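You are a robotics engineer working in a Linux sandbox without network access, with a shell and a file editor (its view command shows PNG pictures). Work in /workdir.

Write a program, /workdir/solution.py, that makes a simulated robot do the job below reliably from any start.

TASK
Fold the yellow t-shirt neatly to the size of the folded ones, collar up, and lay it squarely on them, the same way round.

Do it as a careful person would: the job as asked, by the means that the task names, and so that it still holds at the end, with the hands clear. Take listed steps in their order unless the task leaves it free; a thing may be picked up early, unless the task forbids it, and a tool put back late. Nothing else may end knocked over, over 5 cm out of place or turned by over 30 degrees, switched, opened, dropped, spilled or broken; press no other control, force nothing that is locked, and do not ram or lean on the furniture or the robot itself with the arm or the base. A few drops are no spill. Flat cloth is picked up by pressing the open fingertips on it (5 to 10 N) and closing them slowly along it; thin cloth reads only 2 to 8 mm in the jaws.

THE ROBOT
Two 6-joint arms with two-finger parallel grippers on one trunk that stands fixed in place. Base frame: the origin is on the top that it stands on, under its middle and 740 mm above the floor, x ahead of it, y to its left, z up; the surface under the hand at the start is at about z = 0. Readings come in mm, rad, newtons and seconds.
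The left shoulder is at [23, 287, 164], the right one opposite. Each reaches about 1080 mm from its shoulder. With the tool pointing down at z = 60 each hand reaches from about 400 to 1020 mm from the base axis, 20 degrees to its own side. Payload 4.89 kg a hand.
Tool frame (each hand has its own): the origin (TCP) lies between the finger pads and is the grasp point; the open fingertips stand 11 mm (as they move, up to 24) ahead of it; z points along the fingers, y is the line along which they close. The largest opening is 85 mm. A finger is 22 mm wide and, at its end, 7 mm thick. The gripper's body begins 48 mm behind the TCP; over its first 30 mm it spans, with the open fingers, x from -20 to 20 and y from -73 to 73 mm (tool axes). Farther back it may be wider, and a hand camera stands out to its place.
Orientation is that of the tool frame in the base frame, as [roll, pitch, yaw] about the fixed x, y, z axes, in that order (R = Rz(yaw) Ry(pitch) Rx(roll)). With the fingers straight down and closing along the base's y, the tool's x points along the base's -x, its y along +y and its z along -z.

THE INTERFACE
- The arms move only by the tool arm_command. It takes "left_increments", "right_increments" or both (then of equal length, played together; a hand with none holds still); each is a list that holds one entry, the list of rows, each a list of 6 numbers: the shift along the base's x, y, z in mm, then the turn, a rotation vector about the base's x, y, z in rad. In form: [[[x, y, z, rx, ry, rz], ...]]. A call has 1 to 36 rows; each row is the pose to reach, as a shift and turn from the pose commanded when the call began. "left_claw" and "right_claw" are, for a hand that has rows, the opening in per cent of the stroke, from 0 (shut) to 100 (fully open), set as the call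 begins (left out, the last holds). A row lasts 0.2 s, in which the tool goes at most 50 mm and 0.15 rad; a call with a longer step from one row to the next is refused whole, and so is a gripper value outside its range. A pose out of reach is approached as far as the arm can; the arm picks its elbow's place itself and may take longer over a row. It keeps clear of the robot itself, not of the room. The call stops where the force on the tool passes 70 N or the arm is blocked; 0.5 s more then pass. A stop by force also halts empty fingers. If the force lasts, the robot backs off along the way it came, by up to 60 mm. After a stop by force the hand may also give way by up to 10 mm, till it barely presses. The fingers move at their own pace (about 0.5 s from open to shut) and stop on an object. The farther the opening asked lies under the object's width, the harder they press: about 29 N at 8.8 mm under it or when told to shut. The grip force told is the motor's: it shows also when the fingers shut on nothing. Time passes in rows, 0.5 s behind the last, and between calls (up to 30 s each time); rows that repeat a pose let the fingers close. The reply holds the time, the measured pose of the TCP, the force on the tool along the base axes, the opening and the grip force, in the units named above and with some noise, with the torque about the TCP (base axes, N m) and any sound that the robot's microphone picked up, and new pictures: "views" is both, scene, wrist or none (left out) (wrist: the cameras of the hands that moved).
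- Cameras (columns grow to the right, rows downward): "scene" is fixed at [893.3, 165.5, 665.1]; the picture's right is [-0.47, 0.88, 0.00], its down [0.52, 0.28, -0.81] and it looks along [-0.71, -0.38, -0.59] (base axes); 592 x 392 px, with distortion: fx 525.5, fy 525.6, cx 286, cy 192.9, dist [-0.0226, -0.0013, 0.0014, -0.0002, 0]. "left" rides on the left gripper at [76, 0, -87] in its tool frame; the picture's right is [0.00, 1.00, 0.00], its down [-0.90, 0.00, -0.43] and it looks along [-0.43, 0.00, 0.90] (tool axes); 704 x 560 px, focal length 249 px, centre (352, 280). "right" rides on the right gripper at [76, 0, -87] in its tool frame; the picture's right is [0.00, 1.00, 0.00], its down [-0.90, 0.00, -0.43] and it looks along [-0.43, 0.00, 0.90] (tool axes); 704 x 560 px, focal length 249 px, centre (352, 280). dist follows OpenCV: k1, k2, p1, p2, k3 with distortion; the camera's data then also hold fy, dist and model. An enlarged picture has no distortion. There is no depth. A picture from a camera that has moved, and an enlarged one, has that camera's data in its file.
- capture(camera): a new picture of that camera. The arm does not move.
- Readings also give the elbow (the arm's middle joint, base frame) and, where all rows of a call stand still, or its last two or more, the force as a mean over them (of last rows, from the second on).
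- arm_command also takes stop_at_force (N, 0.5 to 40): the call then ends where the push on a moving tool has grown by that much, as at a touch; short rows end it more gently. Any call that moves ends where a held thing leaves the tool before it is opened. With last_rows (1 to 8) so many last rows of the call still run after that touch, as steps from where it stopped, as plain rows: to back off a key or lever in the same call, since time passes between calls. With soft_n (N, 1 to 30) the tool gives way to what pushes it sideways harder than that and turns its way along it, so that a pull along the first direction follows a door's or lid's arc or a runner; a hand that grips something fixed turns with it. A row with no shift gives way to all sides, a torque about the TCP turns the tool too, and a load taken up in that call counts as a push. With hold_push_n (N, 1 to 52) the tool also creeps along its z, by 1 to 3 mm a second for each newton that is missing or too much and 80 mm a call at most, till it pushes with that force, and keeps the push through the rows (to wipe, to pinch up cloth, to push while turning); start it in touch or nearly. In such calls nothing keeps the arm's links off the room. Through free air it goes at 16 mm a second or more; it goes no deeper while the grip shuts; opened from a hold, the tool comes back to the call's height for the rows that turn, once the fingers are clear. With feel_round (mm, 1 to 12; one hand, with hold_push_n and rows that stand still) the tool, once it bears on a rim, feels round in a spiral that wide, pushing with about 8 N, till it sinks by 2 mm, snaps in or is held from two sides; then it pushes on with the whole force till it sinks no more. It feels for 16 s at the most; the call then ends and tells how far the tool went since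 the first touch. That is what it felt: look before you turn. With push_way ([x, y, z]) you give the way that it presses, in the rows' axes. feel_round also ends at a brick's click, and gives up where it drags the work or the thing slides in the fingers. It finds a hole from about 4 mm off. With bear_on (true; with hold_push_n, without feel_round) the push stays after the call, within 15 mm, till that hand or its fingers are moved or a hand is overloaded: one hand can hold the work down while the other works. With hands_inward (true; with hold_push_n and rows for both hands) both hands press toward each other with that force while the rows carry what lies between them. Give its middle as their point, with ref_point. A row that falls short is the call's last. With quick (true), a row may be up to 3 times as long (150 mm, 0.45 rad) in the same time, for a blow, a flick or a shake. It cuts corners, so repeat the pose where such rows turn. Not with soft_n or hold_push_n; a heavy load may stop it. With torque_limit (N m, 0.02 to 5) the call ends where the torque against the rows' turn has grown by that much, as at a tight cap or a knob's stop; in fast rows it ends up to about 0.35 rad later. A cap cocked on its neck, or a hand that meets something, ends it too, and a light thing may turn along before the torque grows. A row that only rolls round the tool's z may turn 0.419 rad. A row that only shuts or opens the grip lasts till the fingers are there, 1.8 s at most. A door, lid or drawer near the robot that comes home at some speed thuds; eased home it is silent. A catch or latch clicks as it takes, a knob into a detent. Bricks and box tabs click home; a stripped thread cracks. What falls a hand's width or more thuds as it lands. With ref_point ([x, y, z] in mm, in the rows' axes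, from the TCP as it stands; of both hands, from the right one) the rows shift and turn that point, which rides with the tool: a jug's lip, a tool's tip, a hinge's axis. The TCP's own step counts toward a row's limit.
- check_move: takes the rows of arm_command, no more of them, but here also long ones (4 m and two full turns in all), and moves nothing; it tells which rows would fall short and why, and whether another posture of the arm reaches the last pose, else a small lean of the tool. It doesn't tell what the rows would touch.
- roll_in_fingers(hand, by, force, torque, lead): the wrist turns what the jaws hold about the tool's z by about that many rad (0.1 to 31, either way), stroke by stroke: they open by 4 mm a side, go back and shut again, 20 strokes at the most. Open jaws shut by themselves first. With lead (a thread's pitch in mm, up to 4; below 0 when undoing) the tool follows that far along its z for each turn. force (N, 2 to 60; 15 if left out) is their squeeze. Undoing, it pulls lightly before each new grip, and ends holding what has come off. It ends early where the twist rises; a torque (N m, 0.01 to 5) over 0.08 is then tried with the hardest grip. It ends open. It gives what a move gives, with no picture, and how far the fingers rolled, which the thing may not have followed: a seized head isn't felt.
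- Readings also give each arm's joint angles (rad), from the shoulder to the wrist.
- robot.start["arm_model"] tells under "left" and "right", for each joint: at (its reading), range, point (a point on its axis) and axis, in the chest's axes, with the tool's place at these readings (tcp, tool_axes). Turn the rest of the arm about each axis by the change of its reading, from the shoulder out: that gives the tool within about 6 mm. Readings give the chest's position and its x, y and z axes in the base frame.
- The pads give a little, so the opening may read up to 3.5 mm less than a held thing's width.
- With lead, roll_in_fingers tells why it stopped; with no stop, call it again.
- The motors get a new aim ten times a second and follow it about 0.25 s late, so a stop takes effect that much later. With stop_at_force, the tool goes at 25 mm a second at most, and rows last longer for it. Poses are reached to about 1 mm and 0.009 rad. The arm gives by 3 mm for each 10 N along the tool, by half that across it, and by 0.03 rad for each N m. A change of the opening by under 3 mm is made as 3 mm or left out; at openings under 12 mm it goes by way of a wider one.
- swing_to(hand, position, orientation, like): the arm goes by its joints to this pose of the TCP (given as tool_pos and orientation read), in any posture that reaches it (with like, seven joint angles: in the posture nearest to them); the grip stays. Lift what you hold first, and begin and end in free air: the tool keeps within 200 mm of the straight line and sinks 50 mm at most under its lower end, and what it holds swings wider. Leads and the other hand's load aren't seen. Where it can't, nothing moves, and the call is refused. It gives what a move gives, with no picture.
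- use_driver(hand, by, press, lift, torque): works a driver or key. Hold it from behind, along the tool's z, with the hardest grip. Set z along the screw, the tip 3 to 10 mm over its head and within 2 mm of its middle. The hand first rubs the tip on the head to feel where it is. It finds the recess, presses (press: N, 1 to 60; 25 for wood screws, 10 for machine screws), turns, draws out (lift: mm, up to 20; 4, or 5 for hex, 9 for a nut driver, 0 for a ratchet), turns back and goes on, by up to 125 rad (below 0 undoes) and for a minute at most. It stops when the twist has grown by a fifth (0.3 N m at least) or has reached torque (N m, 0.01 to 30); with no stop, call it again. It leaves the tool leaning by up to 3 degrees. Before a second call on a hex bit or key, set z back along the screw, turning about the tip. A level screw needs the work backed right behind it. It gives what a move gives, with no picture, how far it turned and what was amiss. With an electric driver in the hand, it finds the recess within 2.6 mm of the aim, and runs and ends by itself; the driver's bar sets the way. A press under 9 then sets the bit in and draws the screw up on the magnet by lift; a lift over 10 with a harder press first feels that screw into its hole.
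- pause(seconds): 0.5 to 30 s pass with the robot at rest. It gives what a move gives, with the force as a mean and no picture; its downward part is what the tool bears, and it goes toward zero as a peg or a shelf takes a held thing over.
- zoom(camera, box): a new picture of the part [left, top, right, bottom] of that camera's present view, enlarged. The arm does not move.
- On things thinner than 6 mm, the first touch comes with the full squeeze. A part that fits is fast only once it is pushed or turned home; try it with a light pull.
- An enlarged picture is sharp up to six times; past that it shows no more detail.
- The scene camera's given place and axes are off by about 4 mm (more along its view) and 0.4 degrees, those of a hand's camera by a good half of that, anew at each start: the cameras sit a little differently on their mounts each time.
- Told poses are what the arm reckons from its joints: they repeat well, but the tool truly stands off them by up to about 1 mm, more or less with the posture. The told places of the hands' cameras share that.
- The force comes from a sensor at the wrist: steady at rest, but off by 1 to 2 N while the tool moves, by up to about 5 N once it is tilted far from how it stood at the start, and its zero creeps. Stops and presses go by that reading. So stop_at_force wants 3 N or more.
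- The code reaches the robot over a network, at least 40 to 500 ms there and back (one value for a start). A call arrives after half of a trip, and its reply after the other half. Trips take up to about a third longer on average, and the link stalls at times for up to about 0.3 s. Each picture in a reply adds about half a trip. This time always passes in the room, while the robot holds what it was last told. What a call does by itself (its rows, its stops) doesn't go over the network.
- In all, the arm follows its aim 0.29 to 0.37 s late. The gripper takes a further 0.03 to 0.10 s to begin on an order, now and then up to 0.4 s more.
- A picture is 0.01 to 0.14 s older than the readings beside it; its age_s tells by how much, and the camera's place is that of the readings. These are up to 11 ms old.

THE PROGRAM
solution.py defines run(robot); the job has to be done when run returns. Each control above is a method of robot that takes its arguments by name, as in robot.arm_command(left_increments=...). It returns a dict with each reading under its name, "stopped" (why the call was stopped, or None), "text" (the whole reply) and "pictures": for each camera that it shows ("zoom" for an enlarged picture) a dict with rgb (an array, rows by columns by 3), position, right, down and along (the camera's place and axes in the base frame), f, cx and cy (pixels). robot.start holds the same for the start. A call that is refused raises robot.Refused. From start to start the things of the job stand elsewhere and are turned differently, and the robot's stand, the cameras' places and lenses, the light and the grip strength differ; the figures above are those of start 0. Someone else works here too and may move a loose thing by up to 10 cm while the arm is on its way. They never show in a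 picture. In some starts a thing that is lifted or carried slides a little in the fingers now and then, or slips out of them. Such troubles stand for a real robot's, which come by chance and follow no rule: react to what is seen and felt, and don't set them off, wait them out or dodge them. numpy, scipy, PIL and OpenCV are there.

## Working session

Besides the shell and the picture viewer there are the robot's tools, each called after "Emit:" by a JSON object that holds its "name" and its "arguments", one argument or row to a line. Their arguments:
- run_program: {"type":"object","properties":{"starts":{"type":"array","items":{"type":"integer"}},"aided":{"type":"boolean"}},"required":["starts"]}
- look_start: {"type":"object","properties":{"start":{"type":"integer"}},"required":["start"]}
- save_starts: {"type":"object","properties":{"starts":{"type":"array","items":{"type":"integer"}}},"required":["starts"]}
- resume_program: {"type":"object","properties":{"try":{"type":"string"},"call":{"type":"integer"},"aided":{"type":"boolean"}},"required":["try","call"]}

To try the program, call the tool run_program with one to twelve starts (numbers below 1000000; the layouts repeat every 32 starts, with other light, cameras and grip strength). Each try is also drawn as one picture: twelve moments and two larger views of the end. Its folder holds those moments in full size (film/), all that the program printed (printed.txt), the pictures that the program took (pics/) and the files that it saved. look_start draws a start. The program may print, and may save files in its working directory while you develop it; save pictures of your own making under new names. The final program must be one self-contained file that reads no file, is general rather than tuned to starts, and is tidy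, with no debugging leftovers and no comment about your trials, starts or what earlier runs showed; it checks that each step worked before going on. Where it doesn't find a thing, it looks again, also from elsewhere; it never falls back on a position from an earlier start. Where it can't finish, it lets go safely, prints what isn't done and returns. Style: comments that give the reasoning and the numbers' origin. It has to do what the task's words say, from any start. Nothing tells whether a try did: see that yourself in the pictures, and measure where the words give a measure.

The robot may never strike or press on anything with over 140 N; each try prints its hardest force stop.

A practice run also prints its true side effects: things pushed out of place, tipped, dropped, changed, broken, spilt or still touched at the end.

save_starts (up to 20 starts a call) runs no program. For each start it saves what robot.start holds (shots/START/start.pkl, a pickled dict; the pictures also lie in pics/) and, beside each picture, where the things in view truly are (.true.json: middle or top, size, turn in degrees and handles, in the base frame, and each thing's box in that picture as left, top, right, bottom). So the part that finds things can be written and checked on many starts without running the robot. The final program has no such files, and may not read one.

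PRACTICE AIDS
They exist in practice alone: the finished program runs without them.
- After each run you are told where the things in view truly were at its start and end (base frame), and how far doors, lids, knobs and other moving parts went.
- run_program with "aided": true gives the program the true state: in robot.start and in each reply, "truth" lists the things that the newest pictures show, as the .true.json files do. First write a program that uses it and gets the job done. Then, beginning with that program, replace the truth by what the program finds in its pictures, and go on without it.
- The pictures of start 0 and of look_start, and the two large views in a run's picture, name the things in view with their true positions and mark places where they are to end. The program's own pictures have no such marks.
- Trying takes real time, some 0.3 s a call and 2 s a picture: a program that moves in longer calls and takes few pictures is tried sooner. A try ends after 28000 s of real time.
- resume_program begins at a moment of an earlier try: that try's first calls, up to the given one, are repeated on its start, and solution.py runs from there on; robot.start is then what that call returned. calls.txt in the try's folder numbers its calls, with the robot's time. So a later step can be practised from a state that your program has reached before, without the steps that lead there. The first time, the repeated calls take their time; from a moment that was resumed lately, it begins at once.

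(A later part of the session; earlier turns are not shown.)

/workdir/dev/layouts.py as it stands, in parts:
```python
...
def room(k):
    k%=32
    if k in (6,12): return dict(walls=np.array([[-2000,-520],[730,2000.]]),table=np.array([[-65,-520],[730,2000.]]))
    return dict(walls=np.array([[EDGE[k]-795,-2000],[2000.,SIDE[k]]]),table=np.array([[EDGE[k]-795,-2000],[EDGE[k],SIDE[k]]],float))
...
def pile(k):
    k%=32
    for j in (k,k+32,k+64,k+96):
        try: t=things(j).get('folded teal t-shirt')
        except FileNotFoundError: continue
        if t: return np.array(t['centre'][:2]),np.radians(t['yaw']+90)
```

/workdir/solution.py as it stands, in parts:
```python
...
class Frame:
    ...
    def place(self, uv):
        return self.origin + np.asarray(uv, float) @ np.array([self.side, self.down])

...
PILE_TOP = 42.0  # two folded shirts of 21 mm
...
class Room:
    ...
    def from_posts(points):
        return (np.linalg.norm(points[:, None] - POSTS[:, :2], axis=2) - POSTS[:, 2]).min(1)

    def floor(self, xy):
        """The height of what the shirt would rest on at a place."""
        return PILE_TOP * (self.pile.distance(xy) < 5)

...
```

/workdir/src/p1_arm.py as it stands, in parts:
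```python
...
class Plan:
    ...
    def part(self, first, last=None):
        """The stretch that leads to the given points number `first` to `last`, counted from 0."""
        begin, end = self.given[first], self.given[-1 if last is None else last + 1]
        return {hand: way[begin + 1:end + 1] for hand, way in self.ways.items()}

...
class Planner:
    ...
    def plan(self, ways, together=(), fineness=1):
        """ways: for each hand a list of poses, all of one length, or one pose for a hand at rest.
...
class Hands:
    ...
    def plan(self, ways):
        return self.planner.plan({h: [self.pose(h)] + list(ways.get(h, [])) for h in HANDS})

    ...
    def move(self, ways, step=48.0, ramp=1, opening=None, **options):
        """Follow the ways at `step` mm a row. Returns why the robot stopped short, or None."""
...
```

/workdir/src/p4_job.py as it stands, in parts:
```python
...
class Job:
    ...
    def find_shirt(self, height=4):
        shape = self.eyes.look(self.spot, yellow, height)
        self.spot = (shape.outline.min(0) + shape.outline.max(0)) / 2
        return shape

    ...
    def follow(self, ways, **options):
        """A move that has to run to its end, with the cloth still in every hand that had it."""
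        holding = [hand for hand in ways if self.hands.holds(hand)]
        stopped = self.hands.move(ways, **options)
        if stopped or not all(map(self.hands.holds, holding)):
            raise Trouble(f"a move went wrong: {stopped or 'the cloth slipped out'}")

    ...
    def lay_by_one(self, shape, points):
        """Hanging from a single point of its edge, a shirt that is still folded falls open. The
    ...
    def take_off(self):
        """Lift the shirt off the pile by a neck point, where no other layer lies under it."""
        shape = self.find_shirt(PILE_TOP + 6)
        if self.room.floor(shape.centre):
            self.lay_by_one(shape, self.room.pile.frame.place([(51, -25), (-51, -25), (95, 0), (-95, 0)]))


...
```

```bash
cd /workdir && grep -n "class Barred" -B2 -A6 solution.py; grep -n "def pinch" -A90 solution.py; grep -n "def lay_by_one" -A70 solution.py
```

```text
22-
23-
24:class Barred(Trouble):
25-    """The empty hands could not get to a place, without having touched anything."""
26-
27-
28-def other_than(hand):
29-    return HANDS[1 - HANDS.index(hand)]
30-
1113:    def pinch(self, plan, opening, thick=False):
1114-        """Press the open fingertips on the cloth and shut them. Returns whether all hands hold it."""
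1115-        hands = list(plan.ways)
1116-        self.hands.travel({hand: plan.ways[hand][1] if hand in hands else parked(hand) for hand in HANDS})
1117-        # Close to the pile a finger may come down on its edge, so there the hands feel their way.
1118-        beside = min(self.room.pile.distance(way[1].tip[:2]) for way in plan.ways.values()) < 45
1119-        self.follow(plan.part(1, 1), opening=opening, **({"stop_at_force": 15} if beside else {}))
1120-        self.hands.move(plan.part(2, 2), step=6, **({"stop_at_force": 5} if thick else {}))
1121-        if thick:
1122-            self.hands.stay(hands, 3, hold_push_n=8)
1123-        self.hands.stay(hands, opening=0, hold_push_n=7)
1124-        self.misses = 0 if all(map(self.hands.holds, hands)) else self.misses + 1
1125-        if self.misses:
1126-            self.hands.stay(hands, opening=opening)
1127-        return not self.misses
1128-
1129-    def let_go(self, hands, opening=26, sweep=None):
1130-        """Open, and brush the ridge that the pinch made over in the direction of sweep."""
1131-        self.hands.stay(hands, opening=opening)
1132-        self.released = [self.hands.pose(hand).tip[:2] for hand in hands]
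1133-        if sweep is not None:
1134-            poses = {hand: self.hands.pose(hand) for hand in hands}
1135-            ways = {hand: [Pose(p.tip + at(30 * unit(sweep), 6), p.yaw, wish=p.lean)]
1136-                    for hand, p in poses.items()}
1137-            from_pile = min(self.room.pile.distance(way[0].tip[:2]) for way in ways.values())
1138-            if from_pile > opening and self.hands.plan(ways).gap >= LEAST_GAP:
1139-                self.hands.move(ways, step=15)
1140-
1141-    def just_held(self, point):
1142-        return any(np.linalg.norm(point - xy) < 70 for xy in self.released)
1143-
1144-    def trail(self, hand, stations):
1145-        """Lay out what is left in one hand midway between the two hands' tracks. From its own
1146-        track, which may run along the rim, the shirt could slide off the table."""
1147-        other = other_than(hand)
1148-        empty, yaw = self.hands.pose(other), self.hands.pose(hand).yaw
1149-        self.hands.move({other: [Pose(at(empty.tip, max(empty.tip[2], 150)), empty.yaw), parked(other)]})
1150-        self.carry_on({hand: [Pose(at(s.frame.place((0, s.v)), s.z), yaw) for s in stations]}, step=40)
1151-
1152-    def stretch(self, span):
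1153-        """Draw the hands apart until the cloth is taut, at most to span. Returns their distance."""
1154-        left, right = (self.hands.pose(hand) for hand in HANDS)
1155-        middle, half = (left.tip + right.tip) / 2, span / 2 * unit(left.tip - right.tip)
1156-        self.hands.move({"left": [Pose(middle + half, left.yaw, wish=left.lean)],
1157-                         "right": [Pose(middle - half, right.yaw, wish=right.lean)]},
1158-                        step=6, stop_at_force=3)
1159-        return np.linalg.norm(self.hands.pose("left").tip - self.hands.pose("right").tip)
1160-
1161-    def put_down(self):
1162-        """After a mishap: trail whatever is still held down onto free table and let it go."""
1163-        holding = self.hands.holding()
1164-        try:
1165-            if holding:
1166-                poses = {hand: self.hands.pose(hand) for hand in holding}
1167-                self.spot = self.goals[0][1].place((0, 200))
1168-                shift = self.spot - np.mean([pose.tip[:2] for pose in poses.values()], 0)
1169-                for hand in set(HANDS) - set(holding):
1170-                    self.hands.move({hand: [parked(hand)]}, opening=40)
1171-                self.hands.move({hand: [Pose(at(p.tip[:2] + shift / 2, max(p.tip[2], 150)), p.yaw),
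1172-                                        Pose(at(p.tip[:2] + shift, 60), p.yaw)]
1173-                                 for hand, p in poses.items()})
1174-        except Trouble:
1175-            pass
1176-        self.hands.stay(HANDS, opening=40)
1177-
1178-    def withdraw(self):
1179-        """Take hands that are still near the table up and away."""
1180-        if min(self.hands.pose(hand).tip[2] for hand in HANDS) < 250:
1181-            self.hands.travel({hand: parked(hand) for hand in HANDS})
1182-
1183-    # ---- spreading the shirt out
1184-
1185-    def folds_in(self, frame):
1186-        """The options for each of the three folds, with the shirt lying face down in this frame."""
1187-        sides = [[self.side_track(frame, side, (side * u, v)) for u, v in SIDE_SPOTS] for side in (1, -1)]
1188-        return [self.halving_tracks(frame, [(60, LENGTH - 12), (-60, LENGTH - 12)])] + sides
1189-
1190-    def carry_from(self, frame, slide):
1191-        """The plan for taking a package to the pile, were the shirt folded in this frame."""
1192-        pile = self.room.pile.moved(slide)
1193-        length = pile.length - END_INSET
1194-        return self.carrying_plan(Frame(frame.place((0, length)), frame.angle), length, pile.width - 50, pile)
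1195-
1196-    def fold_cost(self, frame):
1197-        """How hard it is for the arms to finish the job from there; infinite if they cannot."""
1198-        if frame not in self.fold_costs:
1199-            costs = []
1200-            for tracks in self.folds_in(frame) + [None]:
1201-                plan = (self.planner.best_plan(sharing(tracks)) if tracks
1202-                        else self.carry_from(frame, self.slide - self.slid()))
1203-                costs.append(plan.cost if plan else np.inf)
1320:    def lay_by_one(self, shape, points):
1321-        """Hanging from a single point of its edge, a shirt that is still folded falls open. The
1322-        first of these points that a hand can reach is taken."""
1323-        goal = self.goals[0][1]
1324-        track = [at(goal.place((0, station.v)), station.z) for station in laying(goal, 0, 0, LENGTH + 20, 20)]
1325-        for point in points:
1326-            spot, inward = shape.nearest(point)
1327-            xy = spot + 12 * inward
1328-            floor = self.room.floor(xy)
1329-            grips = (Grip(xy, heading(inward) + twist, 30, floor) for twist in np.radians([90, 0, 45, -45]))
1330-            ways = (grip.approach() + [Pose(p, grip.yaw) for p in [at(xy, floor + 220), *track]] for grip in grips)
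1331-            plan = next(filter(None, (self.planner.best_plan(sharing([way])) for way in ways)), None)
1332-            try:
1333-                taken = plan and self.pinch(plan, 26, thick=floor > 0)
1334-            except Barred:
1335-                continue
1336-            if taken:
1337-                self.carry_on(plan.part(3), step=40)
1338-                self.let_go(list(plan.ways))
1339-                self.spot = goal.place((0, LENGTH / 2))
1340-                return
1341-        raise Trouble("the shirt lies out of the arms' reach")
1342-
1343-    def lay_by_shoulders(self, shape, frame, turn_over):
1344-        """Hanging from its shoulders the shirt straightens out. It goes to a place for folding, or
1345-        else is turned toward one as far as the arms can. Returns its new frame, or None."""
1346-        grips, v = [], np.interp(SHOULDER, *HALF_PATTERN[:7].T)
1347-        # The face that leads on the way down ends underneath, so swapped hands turn the shirt over.
1348-        for side in (-1, 1) if turn_over else (1, -1):
1349-            spot, inward = shape.nearest(frame.place((side * SHOULDER, v)))
1350-            grips.append(Grip(spot + (13 + 5 * self.misses) * inward, heading(across(inward))))
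1351-        move = v, 2 * SHOULDER + 10, LENGTH - v - 25, 30
1352-        laid = self.lay_out(grips, self.goals, *move, for_folding=True)
1353-        if laid:
1354-            return laid
1355-        now, wanted = frame_of(grips).angle, self.goals[0][1].angle
1356-        angles = [a for a in TURNS if turn_over or abs(wrap(a - wanted)) < abs(wrap(now - wanted))]
1357-        outline = np.clip(PATTERN, (-180, 0), (180, 330))
1358-        return self.lay_out(grips, [(abs(wrap(place.angle - wanted)), place)
1359-                                    for place in self.room.places(outline, angles, overlap=10)], *move)
1360-
1361-    def lay_by_hem(self, shape, frame):
1362-        """Hanging upside down, the shirt unrolls a collar or shoulder that was tucked under it."""
1363-        local, grips = frame.local(shape.outline), []
1364-        for side in (-1, 1):
1365-            corner = local[(local @ (side, 1)).argmax()]
1366-            if np.linalg.norm(corner - (side * 150, LENGTH - 20)) > 90:
1367-                return None
1368-            grips.append(Grip(frame.place(corner - (side * 17, 14)), frame.angle + np.pi / 2))
1369-        choices = [(cost, Frame(goal.place((0, LENGTH)), goal.angle + np.pi)) for cost, goal in self.goals]
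1370-        return self.lay_out(grips, choices, 14, 290, LENGTH - 30, 30)
1371-
1372-    def spread(self):
1373-        """Work on the shirt until it lies flat and face down. Returns its silhouette and frame."""
1374-        laid = None  # the frame, if it has just been laid from its shoulders
1375-        stuck = False  # whether it has just been laid from its ends, which should have opened it
1376-        was_flat = False  # whether it has lain flat before, in a place that did not suit the arms
1377-        self.misses, last_area = 0, 0
1378-        for _ in range(12):
1379-            if self.misses:
1380-                laid, stuck = None, False
1381-            shape = self.find_shirt()
1382-            no_gain, last_area = shape.area < 1.1 * last_area and not self.misses, shape.area
1383-            fit = fit_shirt(shape)
1384-            frame, misfit = on_neck(shape, fit.frame)
1385-            face_up, neck_out = shape.print_area > 100, misfit < CLEAN_NECK and neck_points_show(shape, frame)
1386-            if shape.area > HEAPED:
1387-                if neck_out and not face_up and lies_flat(shape, frame):
1388-                    if self.can_finish(on_axis(shape, frame), singly=was_flat):
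1389-                        return shape, frame
1390-                    was_flat = True
```

```bash
cd /workdir && grep -n "Barred" -B12 -A4 src/p1_arm.py | sed -n 1,120p; grep -n "def follow" -A28 src/p4_job.py; grep -n "def from_posts" -A8 src/*.py; grep -n "    def move" -A60 src/p1_arm.py
```

```text
456-        the planner thinks clear; from a little farther off there is another."""
457-        if all(np.linalg.norm(self.pose(hand).tip - goals[hand].tip) < 5 for hand in HANDS):
458-            return
459-        for _ in range(4):
460-            plan = self.route(goals)
461-            stopped = self.move(plan.part(0), opening=40) if plan.gap >= 0 else "the arms have no room"
462-            if not stopped:
463-                return
464-            if "force" in stopped:
465-                raise Trouble(f"a move went wrong: {stopped}")
466-            for hand in HANDS:
467-                self.back_off(hand)
468:        raise Barred(f"a move went wrong: {stopped}")
469-
470-    def stay(self, hands, rows=1, opening=None, **options):
471-        return self.command({hand: np.zeros((rows, 6)) for hand in hands}, opening, **options)
472-
124:    def follow(self, ways, **options):
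125-        """A move that has to run to its end, with the cloth still in every hand that had it."""
126-        holding = [hand for hand in ways if self.hands.holds(hand)]
127-        stopped = self.hands.move(ways, **options)
128-        if stopped or not all(map(self.hands.holds, holding)):
129-            raise Trouble(f"a move went wrong: {stopped or 'the cloth slipped out'}")
130-
131-    def carry_on(self, ways, **options):
132-        """A move that goes on if the cloth slips out of a hand: what the other one holds is best
133-        laid down as planned, and the next picture shows what is left to do."""
134-        while True:
135-            holding = sum(map(self.hands.holds, ways))
136-            stopped = self.hands.move(ways, **options)
137-            if not stopped:
138-                return
139-            self.hands.stay(ways, 2)
140-            if sum(map(self.hands.holds, ways)) == holding:
141-                raise Trouble(f"a move went wrong: {stopped}")
142-            hand, way = next(iter(ways.items()))
143-            passed = np.argmin([np.linalg.norm(pose.tip - self.hands.pose(hand).tip) for pose in way])
144-            ways = {hand: way[min(passed + 1, len(way) - 1):] for hand, way in ways.items()}
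145-
146-    def pinch(self, plan, opening, thick=False):
147-        """Press the open fingertips on the cloth and shut them. Returns whether all hands hold it."""
148-        hands = list(plan.ways)
149-        self.hands.travel({hand: plan.ways[hand][1] if hand in hands else parked(hand) for hand in HANDS})
150-        # Close to the pile a finger may come down on its edge, so there the hands feel their way.
151-        beside = min(self.room.pile.distance(way[1].tip[:2]) for way in plan.ways.values()) < 45
152-        self.follow(plan.part(1, 1), opening=opening, **({"stop_at_force": 15} if beside else {}))
src/p3_room.py:59:    def from_posts(points):
src/p3_room.py-60-        return (np.linalg.norm(points[:, None] - POSTS[:, :2], axis=2) - POSTS[:, 2]).min(1)
src/p3_room.py-61-
src/p3_room.py-62-    def floor(self, xy):
src/p3_room.py-63-        """The height of what the shirt would rest on at a place."""
src/p3_room.py-64-        return PILE_TOP * (self.pile.distance(xy) < 5)
src/p3_room.py-65-
src/p3_room.py-66-    def free(self, points):
src/p3_room.py-67-        """How far (mm) each point is inside the free part of the table."""
388:    def move(self, ways, step=48.0, ramp=1, opening=None, **options):
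389-        """Follow the ways at `step` mm a row. Returns why the robot stopped short, or None."""
390-        plan = self.plan(ways)
391-        if plan.gap < 0:
392-            plan = self.plan({hand: [Pose(p.tip, p.yaw, None, p.wish) for p in way]
393-                              for hand, way in ways.items()})
394-        if plan.gap < 0:
395-            raise Trouble("the arms have no room for a move")
396-        counts = 1
397-        for way in plan.ways.values():
398-            shifts, turns = legs(way)
399-            counts = np.max(np.broadcast_arrays(counts, shifts / step, turns / 0.14,
400-                                                (shifts + TIP * turns) / 49), 0)
401-        tracks = {hand: resampled(way, np.ceil(counts).astype(int), ramp) for hand, way in plan.ways.items()}
402-        for first in range(0, int(np.ceil(counts).sum()) + ramp - 1, 36):
403-            rows, ends = {}, {}
404-            for hand, track in tracks.items():
405-                tips, axes, _ = (values[first:first + 37] for values in track)
406-                rows[hand], ends[hand] = rows_through(tips, axes), tips[-1]
407-            stopped = self.command(rows, opening, **options)
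408-            if stopped or any(np.linalg.norm(self.pose(hand).tip - tip) > 20 for hand, tip in ends.items()):
409-                return stopped or "an arm fell short"
410-        return None
411-
412-    def swing(self, ways):
413-        """Go through poses in one quick row each, for a move whose timing matters."""
414-        ways = {hand: [self.pose(hand)] + way for hand, way in ways.items()}
415-        counts = np.ceil(np.max([legs(way)[1] for way in ways.values()], 0) / 0.44 + 1e-6).astype(int)
416-        return self.command({hand: rows_through(*resampled(way, counts)[:2]) for hand, way in ways.items()},
417-                            quick=True)
418-
419-    def route(self, goals):
420-        """The plan that takes both hands up from the table and to poses: at once if there is room,
421-        or else one after the other by way of their own sides."""
422-        now = {hand: self.pose(hand) for hand in HANDS}
423-        routes = []
424-        for rise in (110, 50):
425-            ups = {hand: Pose(at(p.tip, max(p.tip[2], min(p.tip[2] + rise, 200))), p.yaw)
426-                   for hand, p in now.items()}
427-            outs = {hand: Pose((max(p.tip[0], 340), *p.tip[1:]), p.yaw) for hand, p in ups.items()}
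428-            routes.append({hand: [ups[hand], goals[hand]] for hand in HANDS})
429-            routes.append({hand: [ups[hand], outs[hand], goals[hand]] for hand in HANDS})
430-            for first, second in (HANDS, HANDS[::-1]):
431-                leave = {hand: [outs[hand], Pose(parked(hand).tip, now[hand].yaw)] for hand in HANDS}
432-                routes.append({first: [ups[first], *leave[first], *[parked(first)] * 2, goals[first]],
433-                               second: [ups[second]] * 3 + leave[second] + [goals[second]]})
434-        best = None
435-        for ways in routes:
436-            plan = self.plan(ways)
437-            if best is None or (plan.gap < LEAST_GAP, plan.cost) < (best.gap < LEAST_GAP, best.cost):
438-                best = plan
439-            if best.gap >= CLEARANCE and best.cost < 1:
440-                break
441-        return best
442-
443-    def back_off(self, hand):
444-        """Shift a hand, as it stands, up and toward where its arm has the most room."""
445-        now, other = self.pose(hand), other_than(hand)
446-        others = self.planner.balls(other, self.pose(other))
447-        shifts = [45 * unit((x, y, 1)) for x in (-1, 0, 1) for y in (-1, 0, 1)]
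448-        gaps = [self.planner.gaps(hand, Pose(now.tip + shift, now.yaw, now.lean), others)[0] for shift in shifts]
```

```bash
cd /workdir && ls -d */ | head -50; ls tries 2>/dev/null | tail -14; cat $(ls -d tries/034*1024* 2>/dev/null)/printed.txt 2>/dev/null; tail -30 $(ls -d tries/034*1024* 2>/dev/null)/calls.txt | cut -c1-260
```

```text
dev/
pics/
runs/
shots/
src/
src_020/
src_021/
src_022/
src_023/
src_024/
src_026/
src_027/
src_028/
src_029/
src_030/
src_031/
src_old1/
start0/
tmp/tail: cannot open '/calls.txt' for reading: No such file or directory
```

```bash
cd /workdir && ls runs | tail -14; d=$(ls -d runs/034*1024*); cat $d/printed.txt; tail -25 $d/calls.txt | cut -c1-300; sed -n '/def fold_and_stack/,/def take_off/p' src/p4_job.py
```

```text
032_start1013
033_start1013
034_start1024
034_start1025
034_start1026
034_start1027
034_start1028
034_start1029
034_start1030
034_start1031
034_start1032
034_start1033
034_start1034
034_start1035
Setback: the shirt is not the size of the others
Setback: a move went wrong: an arm fell short
Setback: a move went wrong: an arm fell short
Not done: a move went wrong: an arm fell short
71 204.0 s arm_command
72 206.6 s arm_command
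73 208.6 s arm_command
74 211.4 s arm_command
75 213.0 s arm_command
76 215.2 s arm_command
77 220.8 s arm_command
78 221.2 s zoom
79 222.9 s arm_command
80 223.2 s zoom
81 228.9 s arm_command
82 230.2 s arm_command
83 231.6 s arm_command
84 232.8 s arm_command
85 234.0 s arm_command
86 235.1 s arm_command
87 240.7 s arm_command
88 241.0 s zoom
89 246.9 s arm_command
90 248.1 s arm_command
91 249.4 s arm_command
92 251.2 s arm_command
93 252.3 s arm_command
94 253.5 s arm_command
95 259.1 s arm_command
    def fold_and_stack(self):
        """One go at the job. Returns what is wrong with the outcome, if anything."""
        if not self.goals:
            self.find_pile()
            note("room", table=self.room.table, pile=self.room.pile.centre, angle=np.degrees(self.room.pile.frame.angle), size=np.array([self.room.pile.width, self.room.pile.length]))
            self.choose_goals()
            note("goals", slide=self.slide, n=len(self.goals), best=np.array([[c * 100, np.degrees(f.angle), *f.place((0, 207))] for c, f in self.goals[:3]]))
        self.stack(self.halve(*self.fold_sides(*self.spread())))
        shape, flaw = self.inspect()
        # Lifting it off and landing it again cures a skew or a crease, and costs far less than a
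        # new fold. So the first time that is done even for a shirt that only comes near a limit,
        # unless it is wide already: hanging once more widens it by 10 to 30 mm.
        pile = self.room.pile
        doubtful = flaw_of(shape, pile, 0.78) or abs(skew_of(shape, pile)) > 13 or shape.creases(pile.frame) > 4.7
        for _ in range(2):
            width = np.ptp(pile.frame.local(shape.outline)[:, 0]) - 4
            worth = (flaw and width < pile.width + TOLERANCE) or (doubtful and width < pile.width + 6)
            plan = worth and self.package_plan(shape.hull(), pile.frame, pile, on_pile=True)
            if plan and self.carry(plan):
                shape, flaw = self.inspect()
                doubtful = False
        return flaw

    def take_off(self):
```

```bash
cd /workdir && cp -r src src_034 && sed -n '/^def run/,$p' src/p4_job.py && python3 - <<'E'
p='src/p4_job.py'
s=open(p).read()
old='''        self.follow(plan.part(1, 1), opening=opening, **({"stop_at_force": 15} if beside else {}))
        self.hands.move(plan.part(2, 2), step=6, **({"stop_at_force": 5} if thick else {}))
'''
new='''        stopped = self.hands.move(plan.part(1, 1), opening=opening, **({"stop_at_force": 15} if beside else {}))
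        if stopped:
            raise (Trouble if "force" in stopped else Barred)(f"a move went wrong: {stopped}")
        self.hands.move(plan.part(2, 2), step=6, **({"stop_at_force": 5} if thick else {}))
'''
assert old in s
print(open('src/p1_arm.py').read().split('def command')[1][:1800])
E
grep -n "def approach" -B3 -A10 src/*.py; grep -n "def part" -A8 src/*.py; d=$(ls -d runs/034*1024*); ls $d; cat tmp/inj.py | head -60
```

```text
def run(robot):
    job, undone, stacked = Job(robot), [], False
    for _ in range(3):
        try:
            if stacked:
                job.take_off()
                stacked = False
            flaw, stacked = job.fold_and_stack(), True
        except Trouble as trouble:
            note("trouble", why=trouble)
            flaw = trouble
            job.put_down()
        if not flaw:
            break
        print("Setback:", flaw)
    else:
        undone.append(flaw)
    for step in (job.slide_back, job.withdraw):
        try:
            step()
        except Trouble as trouble:
            undone.append(trouble)
    for what in undone:
        print("Not done:", what)
(self, rows, opening=None, **options):
        for hand in rows:
            options[hand + "_increments"] = [np.asarray(rows[hand]).tolist()]
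            if opening is not None:
                options[hand + "_claw"] = min(opening / 0.85, 100.0)
        try:
            self.reply = self.robot.arm_command(**options)
        except self.robot.Refused as why:
            # A call may be broken off halfway, so the arms' places have to be read again.
            self.reply = self.robot.pause(seconds=0.5)
            return str(why)
        return self.reply["stopped"]

    def move(self, ways, step=48.0, ramp=1, opening=None, **options):
        """Follow the ways at `step` mm a row. Returns why the robot stopped short, or None."""
        plan = self.plan(ways)
        if plan.gap < 0:
            plan = self.plan({hand: [Pose(p.tip, p.yaw, None, p.wish) for p in way]
                              for hand, way in ways.items()})
        if plan.gap < 0:
            raise Trouble("the arms have no room for a move")
        counts = 1
        for way in plan.ways.values():
            shifts, turns = legs(way)
            counts = np.max(np.broadcast_arrays(counts, shifts / step, turns / 0.14,
                                                (shifts + TIP * turns) / 49), 0)
        tracks = {hand: resampled(way, np.ceil(counts).astype(int), ramp) for hand, way in plan.ways.items()}
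        for first in range(0, int(np.ceil(counts).sum()) + ramp - 1, 36):
            rows, ends = {}, {}
            for hand, track in tracks.items():
                tips, axes, _ = (values[first:first + 37] for values in track)
                rows[hand], ends[hand] = rows_through(tips, axes), tips[-1]
            stopped = self.command(rows, opening, **options)
            if stopped or any(
src/p4_job.py-26-        self.xy, self.top, self.floor, self.tilt = np.asarray(xy), top, floor, tilt
src/p4_job.py-27-        self.yaw, self.twist = closing + twist - np.pi / 2, twist
src/p4_job.py-28-
src/p4_job.py:29:    def approach(self):
src/p4_job.py-30-        return [Pose(at(self.xy, self.floor + self.top + 70), self.yaw, wish=self.tilt),
src/p4_job.py-31-                Pose(at(self.xy, self.floor + self.top + 10), self.yaw, "level", self.tilt),
src/p4_job.py-32-                Pose(at(self.xy, self.floor + 3), self.yaw, "level", self.tilt)]
src/p4_job.py-33-
src/p4_job.py-34-
src/p4_job.py-35-class Station:
src/p4_job.py-36-    """A place for two hands that hold cloth between them: at v in a frame, either side of its axis."""
src/p4_job.py-37-
src/p4_job.py-38-    def __init__(self, frame, v, z, span, wish=(0.0, 0.0)):
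src/p4_job.py-39-        self.frame, self.v, self.z, self.span, self.wish = frame, v, z, span, wish
src/p1_arm.py:196:    def part(self, first, last=None):
src/p1_arm.py-197-        """The stretch that leads to the given points number `first` to `last`, counted from 0."""
src/p1_arm.py-198-        begin, end = self.given[first], self.given[-1 if last is None else last + 1]
src/p1_arm.py-199-        return {hand: way[begin + 1:end + 1] for hand, way in self.ways.items()}
src/p1_arm.py-200-
src/p1_arm.py-201-    def points(self, first, last):
src/p1_arm.py-202-        """The given points alone."""
src/p1_arm.py-203-        return {hand: [way[i] for i in self.given[first + 1:last + 2]] for hand, way in self.ways.items()}
src/p1_arm.py-204-
calls.txt
film
film.png
pics
printed.txt
solution.py
# fake with injected mishaps: a missed pinch, and an arm that falls short
import sys,os,time,io,contextlib; sys.path.insert(0,'/workdir/dev')
import fake, numpy as np
src=open('/workdir/solution.py').read()
class F2(fake.Fake):
    n=0; m=0; miss=(); short=()
    def arm_command(s,**a):
        hs=[h for h in('left','right') if h+'_increments' in a]
        if a.get(hs[0]+'_claw')==0:
            s.n+=1
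            if s.n in s.miss:
                r=dict(s.r); r[hs[0]+'_opening']=0.0; r['stopped']=None; s.r=r; print('missed',s.n,file=sys.stderr); return r
        if a.get(hs[0]+'_claw') and abs(a[hs[0]+'_claw']-40/.85)<.01 and len(a[hs[0]+'_increments'][0])>4:
            s.m+=1
            if s.m in s.short:
                r=dict(s.r); r['stopped']=None; s.r=r; print('short',s.m,file=sys.stderr); return r
        return super().arm_command(**a)
k=sys.argv[1]; d=f'/workdir/tmp/f{k}'; os.makedirs(d,exist_ok=True); os.chdir(d)
if os.path.exists('log.txt'): os.remove('log.txt')
g={}; exec(compile(src,'solution.py','exec'),g); f=F2(int(k),g); f.miss=eval(sys.argv[2]); f.short=eval(sys.argv[3]); t=time.time()
g['run'](f); print(k,f.state,time.time()-t,f.r['time_s'])
```

```bash
cd /workdir && python3 - <<'E'
p='src/p4_job.py'
s=open(p).read()
def rep(old,new):
    global s
    assert s.count(old)==1, old
    s=s.replace(old,new)
rep('''        self.follow(plan.part(1, 1), opening=opening, **({"stop_at_force": 15} if beside else {}))
''','''        stopped = self.hands.move(plan.part(1, 1), opening=opening, **({"stop_at_force": 15} if beside else {}))
        if stopped:
            raise (Trouble if "force" in stopped else Barred)(f"a move went wrong: {stopped}")
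''')
rep('''        """Lift the shirt off the pile by a neck point, where no other layer lies under it."""
        shape = self.find_shirt(PILE_TOP + 6)
        if self.room.floor(shape.centre):
            self.lay_by_one(shape, self.room.pile.frame.place([(51, -25), (-51, -25), (95, 0), (-95, 0)]))
''','''        """Lift the shirt off the pile by a neck point, where no other layer lies under it. The side
        that is farther from the robot leaves the hand more room, so it is tried first."""
        shape = self.find_shirt(PILE_TOP + 6)
        if self.room.floor(shape.centre):
            points = self.room.pile.frame.place([(51, -25), (-51, -25), (95, 0), (-95, 0)])
            order = [0, 1, 2, 3] if self.room.from_posts(points[:2]).argmax() == 0 else [1, 0, 3, 2]
            self.lay_by_one(shape, points[order])
''')
rep('''        undone.append(flaw)
    for step in (job.slide_back, job.withdraw):
        try:
            step()
        except Trouble as trouble:
            undone.append(trouble)
''','''        undone.append(f"folding the shirt neatly onto the pile ({flaw})")
    for step, what in ((job.slide_back, "putting the pile back"), (job.withdraw, "taking the hands clear")):
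        try:
            step()
        except Trouble as trouble:
            undone.append(f"{what} ({trouble})")
''')
open(p,'w').write(s)
E
grep -n "def place" -A5 src/*.py | head -12
python3 dev/build.py final && awk 'length>120' solution.py | wc -l && diff tmp/solution_034.py solution.py; grep -n "Barred" solution.py; (timeout 170 python3 tmp/inj.py 1 "()" "()" 2>&1 | tail -5) & (timeout 170 python3 tmp/inj2.py 2>&1 | tail -8) ; wait; cat tmp/inj2.py
```

```text
src/p2_see.py:126:    def place(self, uv):
src/p2_see.py-127-        return self.origin + np.asarray(uv, float) @ np.array([self.side, self.down])
src/p2_see.py-128-
src/p2_see.py-129-    def local(self, xy):
src/p2_see.py-130-        return (np.asarray(xy, float) - self.origin) @ np.array([self.side, self.down]).T
src/p2_see.py-131-
--
src/p3_room.py:79:    def places(self, outline, angles, overlap=0.0):
src/p3_room.py-80-        """Frames in which an outline lies on free table, well out from the robot."""
src/p3_room.py-81-        rim, _ = spaced(np.r_[outline, outline[:1]], 20)
src/p3_room.py-82-        for angle in angles:
src/p3_room.py-83-            turned = Frame((0, 0), angle).place(np.r_[rim, outline])
built 1710 lines
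0
1119c1119,1121
<         self.follow(plan.part(1, 1), opening=opening, **({"stop_at_force": 15} if beside else {}))
---
>         stopped = self.hands.move(plan.part(1, 1), opening=opening, **({"stop_at_force": 15} if beside else {}))
>         if stopped:
>             raise (Trouble if "force" in stopped else Barred)(f"a move went wrong: {stopped}")
1626c1628,1629
<         """Lift the shirt off the pile by a neck point, where no other layer lies under it."""
---
>         """Lift the shirt off the pile by a neck point, where no other layer lies under it. The side
>         that is farther from the robot leaves the hand more room, so it is tried first."""
1629c1632,1634
<             self.lay_by_one(shape, self.room.pile.frame.place([(51, -25), (-51, -25), (95, 0), (-95, 0)]))
---
>             points = self.room.pile.frame.place([(51, -25), (-51, -25), (95, 0), (-95, 0)])
>             order = [0, 1, 2, 3] if self.room.from_posts(points[:2]).argmax() == 0 else [1, 0, 3, 2]
>             self.lay_by_one(shape, points[order])
1698,1699c1703,1704
<         undone.append(flaw)
<     for step in (job.slide_back, job.withdraw):
---
>         undone.append(f"folding the shirt neatly onto the pile ({flaw})")
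>     for step, what in ((job.slide_back, "putting the pile back"), (job.withdraw, "taking the hands clear")):
1703c1708
<             undone.append(trouble)
---
>             undone.append(f"{what} ({trouble})")
24:class Barred(Trouble):
541:        raise Barred(f"a move went wrong: {stopped}")
1121:            raise (Trouble if "force" in stopped else Barred)(f"a move went wrong: {stopped}")
1336:            except Barred:
1 pile 23.189116954803467 164.8
  drop {'left': [316.0, -218.0], 'right': [450.0, -340.0]} from {'left': [307.0, 76.0], 'right': [493.0, -146.0]}
  032 114552.0
  drop {'left': [316.0, -243.0], 'right': [450.0, -340.0]} from {'left': [307.0, 76.0], 'right': [493.0, -146.0]}
['032', '032'] left
  032 114552.0
  drop {'left': [450.0, 340.0], 'right': [316.0, -218.0]} from {'left': [307.0, 76.0], 'right': [493.0, -146.0]}
  032 114552.0
  drop {'left': [450.0, 340.0], 'right': [401.0, -379.0]} from {'left': [307.0, 76.0], 'right': [493.0, -146.0]}
# the changed branches, on the real pictures of the failed tries
import sys,glob,cv2,numpy as np,time,traceback; sys.path.insert(0,'dev')
from util import load
import fake
g={}; exec(open('solution.py').read(),g)
d='runs/031_start1023/pics/'
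class F2(fake.Fake):
    lose=None
    def drop(s,now): print('  drop',{h:p.round().tolist() for h,p in now.items()},'from',{h:p.round().tolist() for h,p in s.held.items()})
    def arm_command(s,**a):
        r=super().arm_command(**a)
        if s.lose and a.get('stop_at_force')==3: r[s.lose+'_opening']=0.0
        return r
f=F2(31,g); job=g['Job'](f); job.find_pile(); job.choose_goals()
def shape(n,z=4):
    p=load(d+n+'_zoom'); rgb,seen=g['top_view'](p,z); return g['Shape'](g['largest'](g['yellow'](rgb)&seen&job.eyes._on_table()),rgb)
job.eyes.heights=lambda sh: np.zeros(len(sh.points))
print('take off'); job.find_shirt=lambda z=4: shape('137',z)
pinch=job.pinch; n=[0]
def barred(plan,*a,**k):
    n[0]+=1; print('  plan',{h:(w[plan.given[3]].tip.round().tolist(),round(np.degrees(w[plan.given[3]].yaw)),np.degrees(w[plan.given[3]].lean).round().tolist()) for h,w in plan.ways.items()},round(plan.gap))
    if n[0]==1: raise g['Barred']('x')
    return pinch(plan,*a,**k)
job.pinch=barred; job.take_off(); job.pinch=pinch
for seq,lose in ((['223','241','258','277','287','302'],None),(['032','032'],'right'),(['032','032'],'left')):
    print(seq,lose); it=iter(seq); job.find_shirt=lambda z=4: (lambda n:(print(' ',n,shape(n).area),shape(n))[1])(next(it)); f.lose=lose
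    try: job.spread()
    except StopIteration: pass
    except Exception: traceback.print_exc()
```

```bash
cd /workdir && grep -c "self.follow(" solution.py; grep -rhoi "stopped[^,]\{0,90\}" runs/0[012]*/printed.txt 2>/dev/null | sed 's/[0-9.]\+/N/g' | sort | uniq -c | sort -rn | head; grep -rho "a move went wrong: .\{0,80\}" runs/*/printed.txt | sed 's/[0-9.]\+/N/g' | sort | uniq -c | sort -rn | head; python3 -m pyflakes solution.py 2>&1 | head -3; cp solution.py tmp/solution_035.py
```

```text
3
     11 stopped in row N (left hand): the arm was blocked (forearm on something outside); the commanded p
      7 stopped in row N (right hand): the force on the tool changed by as much as was asked; the command
      7 stopped in row N (left hand): the arm was blocked; the commanded pose is now the measured one
      3 stopped in row N (right hand): the arm was blocked; the commanded pose is now the measured one
      3 stopped in row N (left hand): the held thing left the tool; the commanded pose is now the measure
      2 stopped in row N (right hand): the force on the tool changed by as much as was asked; the comman
      1 stopped': None
      1 stopped in row N (right hand): the arm was blocked (upper arm on something outside); the commande
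      1 stopped in row N (left hand): the held thing left the tool; the commanded pose is now the measur
      1 stopped in row N (left hand): the arm was blocked (upper arm on something outside); the commanded
      7 a move went wrong: an arm fell short
      3 a move went wrong: stopped in row N (left hand): the held thing left the tool; the commanded pose i
      1 a move went wrong: stopped in row N (right hand): the force on the tool passed its limit at N N (t
      1 a move went wrong: stopped in row N (left hand): the held thing left the tool; the commanded pose 
      1 a move went wrong: stopped in row N (left hand): the arm was blocked (upper arm on something outsid
      1 a move went wrong: stopped in row N (left hand): the arm was blocked (arm near the other arm); the
      1 a move went wrong: an arm fell short')
python3.13: No module named pyflakes
```

Emit:
{"name": "run_program", "arguments": {
  "starts": [1024,1036,1037,1038,1039,1040,1041,1042,1043,1044,1045]
}}

```text
start 1024: the program ran to its end; ended at 947 s after 312 calls; force stops 0; side effects: none; picture: runs/035_start1024/film.png
truly, at the start (base frame, mm): yellow t-shirt middle [361.0, -60.0, 26.0], its own corners (two of the hem, then the upper outer ends) [[344.0, -52.0, 1.0], [374.0, -111.0, 1.0], [393.0, -149.0, 5.0], [300.0, 18.0, 1.0]], the middle of its top edge [353.0, -174.0, 1.0], 24% lying open; folded teal t-shirt middle [279.0, 293.0, 31.0], turned 122.0 degrees; folded blue t-shirt middle [274.0, 288.0, 10.0], turned 120.0 degrees
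truly, at the end (base frame, mm): yellow t-shirt middle [309.0, 349.0, 55.0], its own corners (two of the hem, then the upper outer ends) [[262.0, 253.0, 52.0], [185.0, 392.0, 32.0], [243.0, 289.0, 46.0], [255.0, 375.0, 59.0]], the middle of its top edge [228.0, 278.0, 44.0], 27% lying open
Setback: the shirt is not the size of the others
Setback: the shirt is not the size of the others

start 1036: the program ran to its end; ended at 266 s after 79 calls; force stops 0; side effects: none; picture: runs/035_start1036/film.png
truly, at the start (base frame, mm): yellow t-shirt middle [203.0, 63.0, 26.0], its own corners (two of the hem, then the upper outer ends) [[221.0, 58.0, 1.0], [184.0, 113.0, 1.0], [161.0, 148.0, 5.0], [273.0, -7.0, 1.0]], the middle of its top edge [197.0, 178.0, 1.0], 24% lying open
truly, at the end (base frame, mm): yellow t-shirt middle [193.0, -241.0, 57.0], its own corners (two of the hem, then the upper outer ends) [[268.0, -204.0, 46.0], [262.0, -287.0, 52.0], [212.0, -289.0, 51.0], [235.0, -196.0, 64.0]], the middle of its top edge [319.0, -265.0, 43.0], 25% lying open

start 1037: the program ran to its end; ended at 256 s after 89 calls; force stops 0; side effects: none; picture: runs/035_start1037/film.png
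truly, at the start (base frame, mm): yellow t-shirt middle [302.0, -30.0, 26.0], its own corners (two of the hem, then the upper outer ends) [[283.0, -30.0, 1.0], [334.0, -73.0, 1.0], [366.0, -100.0, 5.0], [215.0, 18.0, 1.0]], the middle of its top edge [340.0, -139.0, 1.0], 24% lying open; folded teal t-shirt middle [372.0, 292.0, 31.0], turned 96.0 degrees; folded blue t-shirt middle [360.0, 284.0, 10.0], turned 93.0 degrees
truly, at the end (base frame, mm): yellow t-shirt middle [384.0, 308.0, 56.0], its own corners (two of the hem, then the upper outer ends) [[325.0, 256.0, 46.0], [304.0, 346.0, 51.0], [313.0, 339.0, 53.0], [374.0, 278.0, 49.0]], the middle of its top edge [258.0, 307.0, 43.0], 28% lying open

start 1038: the program ran to its end; ended at 208 s after 77 calls; force stops 0; side effects: none; picture: runs/035_start1038/film.png
truly, at the start (base frame, mm): yellow t-shirt middle [189.0, 26.0, 26.0], its own corners (two of the hem, then the upper outer ends) [[170.0, 30.0, 1.0], [212.0, -22.0, 1.0], [238.0, -55.0, 5.0], [114.0, 90.0, 1.0]], the middle of its top edge [204.0, -88.0, 1.0], 24% lying open; folded teal t-shirt middle [307.0, 479.0, 31.0], turned 101.0 degrees
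truly, at the end (base frame, mm): yellow t-shirt middle [328.0, 485.0, 57.0], its own corners (two of the hem, then the upper outer ends) [[299.0, 431.0, 53.0], [240.0, 517.0, 44.0], [259.0, 543.0, 56.0], [272.0, 480.0, 49.0]], the middle of its top edge [198.0, 472.0, 43.0], 29% lying open

start 1039: the program ran to its end; ended at 221 s after 77 calls; force stops 0; side effects: none; picture: runs/035_start1039/film.png
truly, at the start (base frame, mm): yellow t-shirt middle [370.0, -73.0, 26.0], its own corners (two of the hem, then the upper outer ends) [[353.0, -66.0, 1.0], [385.0, -124.0, 1.0], [406.0, -161.0, 5.0], [306.0, 3.0, 1.0]], the middle of its top edge [367.0, -188.0, 1.0], 24% lying open
truly, at the end (base frame, mm): yellow t-shirt middle [315.0, 355.0, 56.0], its own corners (two of the hem, then the upper outer ends) [[278.0, 303.0, 49.0], [216.0, 411.0, 48.0], [252.0, 400.0, 57.0], [269.0, 323.0, 45.0]], the middle of its top edge [194.0, 335.0, 43.0], 29% lying open

start 1040: the program ran to its end; ended at 248 s after 79 calls; force stops 0; side effects: none; picture: runs/035_start1040/film.png
truly, at the start (base frame, mm): yellow t-shirt middle [277.0, 262.0, 26.0], its own corners (two of the hem, then the upper outer ends) [[263.0, 275.0, 1.0], [272.0, 208.0, 1.0], [278.0, 167.0, 5.0], [245.0, 355.0, 1.0]], the middle of its top edge [232.0, 156.0, 1.0], 24% lying open; folded teal t-shirt middle [313.0, 523.0, 31.0], turned 61.0 degrees; folded blue t-shirt middle [304.0, 520.0, 10.0], turned 58.0 degrees
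truly, at the end (base frame, mm): yellow t-shirt middle [324.0, 517.0, 56.0], its own corners (two of the hem, then the upper outer ends) [[210.0, 495.0, 45.0], [251.0, 576.0, 49.0], [323.0, 609.0, 56.0], [312.0, 512.0, 49.0]], the middle of its top edge [220.0, 563.0, 43.0], 27% lying open

start 1041: the program ran to its end; ended at 645 s after 235 calls; force stops 0; side effects: none; picture: runs/035_start1041/film.png
truly, at the start (base frame, mm): yellow t-shirt middle [350.0, -7.0, 26.0], its own corners (two of the hem, then the upper outer ends) [[336.0, 6.0, 1.0], [344.0, -61.0, 1.0], [350.0, -102.0, 5.0], [319.0, 86.0, 1.0]], the middle of its top edge [304.0, -113.0, 1.0], 24% lying open; folded teal t-shirt middle [281.0, 324.0, 31.0], turned 102.0 degrees
truly, at the end (base frame, mm): yellow t-shirt middle [295.0, -87.0, 6.0], its own corners (two of the hem, then the upper outer ends) [[88.0, 59.0, 10.0], [344.0, 164.0, 6.0], [475.0, -131.0, 1.0], [284.0, -235.0, 5.0]], the middle of its top edge [333.0, -271.0, 2.0], 74% lying open; folded teal t-shirt middle [287.0, 327.0, 31.0], turned 102.0 degrees; folded blue t-shirt middle [274.0, 314.0, 10.0], turned 99.0 degrees
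Setback: the shirt is not the size of the others
Setback: a side cannot be folded in
Setback: a side cannot be folded in
Not done: folding the shirt neatly onto the pile (a side cannot be folded in)

start 1042: the program ran to its end; ended at 205 s after 78 calls; force stops 0; side effects: none; picture: runs/035_start1042/film.png
truly, at the start (base frame, mm): yellow t-shirt middle [296.0, 27.0, 26.0], its own corners (two of the hem, then the upper outer ends) [[277.0, 25.0, 1.0], [332.0, -13.0, 1.0], [366.0, -37.0, 5.0], [205.0, 67.0, 1.0]], the middle of its top edge [343.0, -78.0, 1.0], 24% lying open; folded teal t-shirt middle [321.0, 408.0, 31.0], turned 108.0 degrees; folded blue t-shirt middle [312.0, 398.0, 10.0], turned 105.0 degrees
truly, at the end (base frame, mm): yellow t-shirt middle [344.0, 415.0, 56.0], its own corners (two of the hem, then the upper outer ends) [[272.0, 344.0, 50.0], [237.0, 418.0, 54.0], [297.0, 465.0, 53.0], [304.0, 454.0, 66.0]], the middle of its top edge [234.0, 385.0, 44.0], 27% lying open

start 1043: the program ran to its end; ended at 283 s after 100 calls; force stops 0; side effects: none; picture: runs/035_start1043/film.png
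truly, at the start (base frame, mm): yellow t-shirt middle [310.0, -84.0, 26.0], its own corners (two of the hem, then the upper outer ends) [[293.0, -74.0, 1.0], [317.0, -137.0, 1.0], [332.0, -176.0, 5.0], [258.0, 0.0, 1.0]], the middle of its top edge [289.0, -197.0, 1.0], 24% lying open; folded teal t-shirt middle [371.0, 338.0, 31.0], turned 80.0 degrees; folded blue t-shirt middle [361.0, 340.0, 10.0], turned 77.0 degrees
truly, at the end (base frame, mm): yellow t-shirt middle [386.0, 339.0, 56.0], its own corners (two of the hem, then the upper outer ends) [[298.0, 323.0, 53.0], [290.0, 413.0, 44.0], [364.0, 396.0, 55.0], [374.0, 303.0, 50.0]], the middle of its top edge [281.0, 379.0, 46.0], 27% lying open

start 1044: the program ran to its end; ended at 302 s after 97 calls; force stops 0; side effects: none; picture: runs/035_start1044/film.png
truly, at the start (base frame, mm): yellow t-shirt middle [195.0, 136.0, 26.0], its own corners (two of the hem, then the upper outer ends) [[176.0, 136.0, 1.0], [230.0, 95.0, 1.0], [263.0, 70.0, 5.0], [106.0, 179.0, 1.0]], the middle of its top edge [239.0, 29.0, 1.0], 24% lying open; folded teal t-shirt middle [244.0, 601.0, 31.0], turned 94.0 degrees; folded blue t-shirt middle [232.0, 595.0, 10.0], turned 91.0 degrees
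truly, at the end (base frame, mm): yellow t-shirt middle [253.0, 592.0, 57.0], its own corners (two of the hem, then the upper outer ends) [[183.0, 550.0, 55.0], [154.0, 655.0, 48.0], [213.0, 669.0, 44.0], [205.0, 552.0, 56.0]], the middle of its top edge [140.0, 573.0, 43.0], 27% lying open

start 1045: the program ran to its end; ended at 949 s after 282 calls; force stops 0; side effects: none; picture: runs/035_start1045/film.png
truly, at the start (base frame, mm): yellow t-shirt middle [284.0, 16.0, 26.0], its own corners (two of the hem, then the upper outer ends) [[268.0, 27.0, 1.0], [287.0, -37.0, 1.0], [300.0, -77.0, 5.0], [238.0, 104.0, 1.0]], the middle of its top edge [256.0, -95.0, 1.0], 24% lying open; folded teal t-shirt middle [317.0, 385.0, 31.0], turned 95.0 degrees; folded blue t-shirt middle [305.0, 377.0, 10.0], turned 92.0 degrees
truly, at the end (base frame, mm): yellow t-shirt middle [349.0, 400.0, 55.0], its own corners (two of the hem, then the upper outer ends) [[286.0, 331.0, 46.0], [258.0, 509.0, 30.0], [272.0, 391.0, 49.0], [282.0, 409.0, 59.0]], the middle of its top edge [233.0, 398.0, 43.0], 30% lying open
Setback: the shirt is not the size of the others
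Setback: the shirt is not the size of the others
Setback: the shirt is not the size of the others
Not done: folding the shirt neatly onto the pile (the shirt is not the size of the others)
```

```bash
cd /workdir && cat dev/fin.py | head -50; cat dev/tops.py; cat dev/seq.py; ls -l --time-style=full-iso runs/035*/printed.txt | awk '{print $7,$9}'
```

```text
# measure the end state of final-build tries from their last picture
import sys,glob,re,cv2,numpy as np; sys.path.insert(0,'/workdir/dev')
from util import load
g={}; exec(open('/workdir/solution.py').read(),g)
run=sys.argv[1]; ims=[]
for spec in sys.argv[2:]:
    k,x,y,a=spec.split(','); x,y,a=map(float,(x,y,a))
    Z=sorted(glob.glob(f'runs/{run}_start{k}/pics/*zoom.png')); p=load(Z[-1])
    rgb,seen=g['top_view'](p,56); m=g['largest'](g['yellow'](rgb)&seen); sh=g['Shape'](m,rgb)
    P=g['Pile'].__new__(g['Pile']); P.width,P.length=189,229; ang=np.radians(a-90); P.centre=np.array([x,y]); P.frame=g['Frame'](P.centre-114.5*g['direction'](ang),ang)
    L=P.frame.local(sh.outline); lo,hi=L.min(0)+2,L.max(0)-2
    try:
        sides=np.array([sh.ends(P.frame,v=v) for v in range(55,196,10)])*(-1,1); st=(sides-np.median(sides,0)).max(); sk=g['skew_of'](sh,P); fl=g['flaw_of'](sh,P)
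    except Exception as e: st=sk=np.nan; fl=repr(e)
    print(k,'size',np.round(hi-lo),'off',np.round(np.r_[lo-(-94.5,0),hi-(94.5,229)]),'stick %.0f skew %.0f crease %.1f'%(st,sk,sh.creases(P.frame)),fl)
    u,v=np.meshgrid(np.arange(-150,150,1.),np.arange(-35,265,1.)); xy=P.frame.place(np.stack([u,v],-1))
    px=g['project'](p,np.insert(xy,2,56,axis=-1)).astype(np.float32); im=cv2.remap(np.ascontiguousarray(p['rgb'][...,::-1]),px[...,0],px[...,1],cv2.INTER_LINEAR)
    im=np.clip(im*(170/np.percentile(im[100:200,100:200,2],70)),0,255).astype(np.uint8)
    cv2.rectangle(im,(150-95,35),(150+95,35+229),(255,255,255),1); cv2.putText(im,k,(4,16),0,.5,(0,0,255),2); ims.append(im)
while len(ims)%4: ims.append(0*ims[0])
cv2.imwrite('tmp/a.png',np.vstack([np.hstack(ims[i:i+4]) for i in range(0,len(ims),4)]))
import sys,glob,cv2,numpy as np; sys.path.insert(0,'dev')
from util import load
g={}; exec(open('solution.py').read(),g)
ims=[]
for spec in sys.argv[1:]:
  for f in sorted(glob.glob(f'runs/{spec}/pics/*zoom.png')):
    p=load(f); rgb,seen=g['top_view'](p,4); im=np.ascontiguousarray(np.clip(rgb*1.3,0,255).astype(np.uint8)[40:380,200:740][::-1,::-1,::-1])
    im=cv2.resize(im,None,fx=.37,fy=.37,interpolation=cv2.INTER_AREA); cv2.putText(im,f.split('/')[-1][:3],(3,14),0,.5,(0,0,255),2); ims.append(im)
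  while len(ims)%8: ims.append(0*ims[0])
cv2.imwrite('tmp/a.png',np.vstack([np.hstack(ims[i:i+8]) for i in range(0,len(ims),8)]))
# the last N pictures of tries, in the pile's frame if the shirt is on it, else round the shirt
import sys,glob,re,cv2,numpy as np; sys.path.insert(0,'/workdir/dev')
from util import load
g={}; exec(open('/workdir/solution.py').read(),g)
run=sys.argv[1]; N=int(sys.argv[2]); rows=[]
for spec in sys.argv[3:]:
    k,x,y,a=spec.split(','); x,y,a=map(float,(x,y,a)); ims=[]
    P=g['Pile'].__new__(g['Pile']); P.width,P.length=189,229; ang=np.radians(a-90); P.centre=np.array([x,y]); P.frame=g['Frame'](P.centre-114.5*g['direction'](ang),ang)
    for f in sorted(glob.glob(f'runs/{run}_start{k}/pics/*zoom.png'))[-N:]:
        p=load(f); rgb,seen=g['top_view'](p,56); m=g['largest'](g['yellow'](rgb)&seen); F=P.frame; z=56; S=1
        if m.sum()>100:
            sh=g['Shape'](m,rgb)
            if np.linalg.norm(sh.centre-P.centre)<60:
                L=P.frame.local(sh.outline); lo,hi=L.min(0)+2,L.max(0)-2
                sides=np.array([sh.ends(P.frame,v=v) for v in range(55,196,10)])*(-1,1); st=(sides-np.median(sides,0)).max()
                print(k,f[-12:-9],'size',np.round(hi-lo),'off',np.round(np.r_[lo-(-94.5,0),hi-(94.5,229)]),'stick %.0f skew %.0f crease %.1f'%(st,g['skew_of'](sh,P),sh.creases(P.frame)),g['flaw_of'](sh,P))
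            else:
                z=10; rgb,seen=g['top_view'](p,z); sh=g['Shape'](g['largest'](g['yellow'](rgb)&seen)); S=1 if sh.area<55000 else 1.8; F=g['Frame'](sh.centre-115*S*g['direction'](np.pi/2),np.pi/2)
        u,v=np.meshgrid(np.arange(-150,150,1.4),np.arange(-35,265,1.4)); xy=F.place(np.stack([u,v],-1)*S)
        px=g['project'](p,np.insert(xy,2,z,axis=-1)).astype(np.float32); im=cv2.remap(np.ascontiguousarray(p['rgb'][...,::-1]),px[...,0],px[...,1],cv2.INTER_LINEAR)
        im=np.clip(im*(170/np.percentile(im[70:140,70:140,1],70)),0,255).astype(np.uint8)
        if F is P.frame: cv2.rectangle(im,(39,25),(175,189),(255,255,255),1)
        cv2.putText(im,k+' '+f[-12:-9],(4,14),0,.45,(0,0,255),1); ims.append(im)
    rows.append(np.hstack(ims))
cv2.imwrite('tmp/a.png',np.vstack(rows))
17:18:40.203552213 runs/035_start1024/printed.txt
16:15:36.845802026 runs/035_start1036/printed.txt
16:15:01.831115547 runs/035_start1037/printed.txt
16:15:35.088812309 runs/035_start1038/printed.txt
16:15:02.847723647 runs/035_start1039/printed.txt
16:15:39.574391071 runs/035_start1040/printed.txt
17:22:24.711386073 runs/035_start1041/printed.txt
16:15:38.327722053 runs/035_start1042/printed.txt
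16:15:01.423477967 runs/035_start1043/printed.txt
16:15:38.559153083 runs/035_start1044/printed.txt
17:41:13.759491427 runs/035_start1045/printed.txt
```

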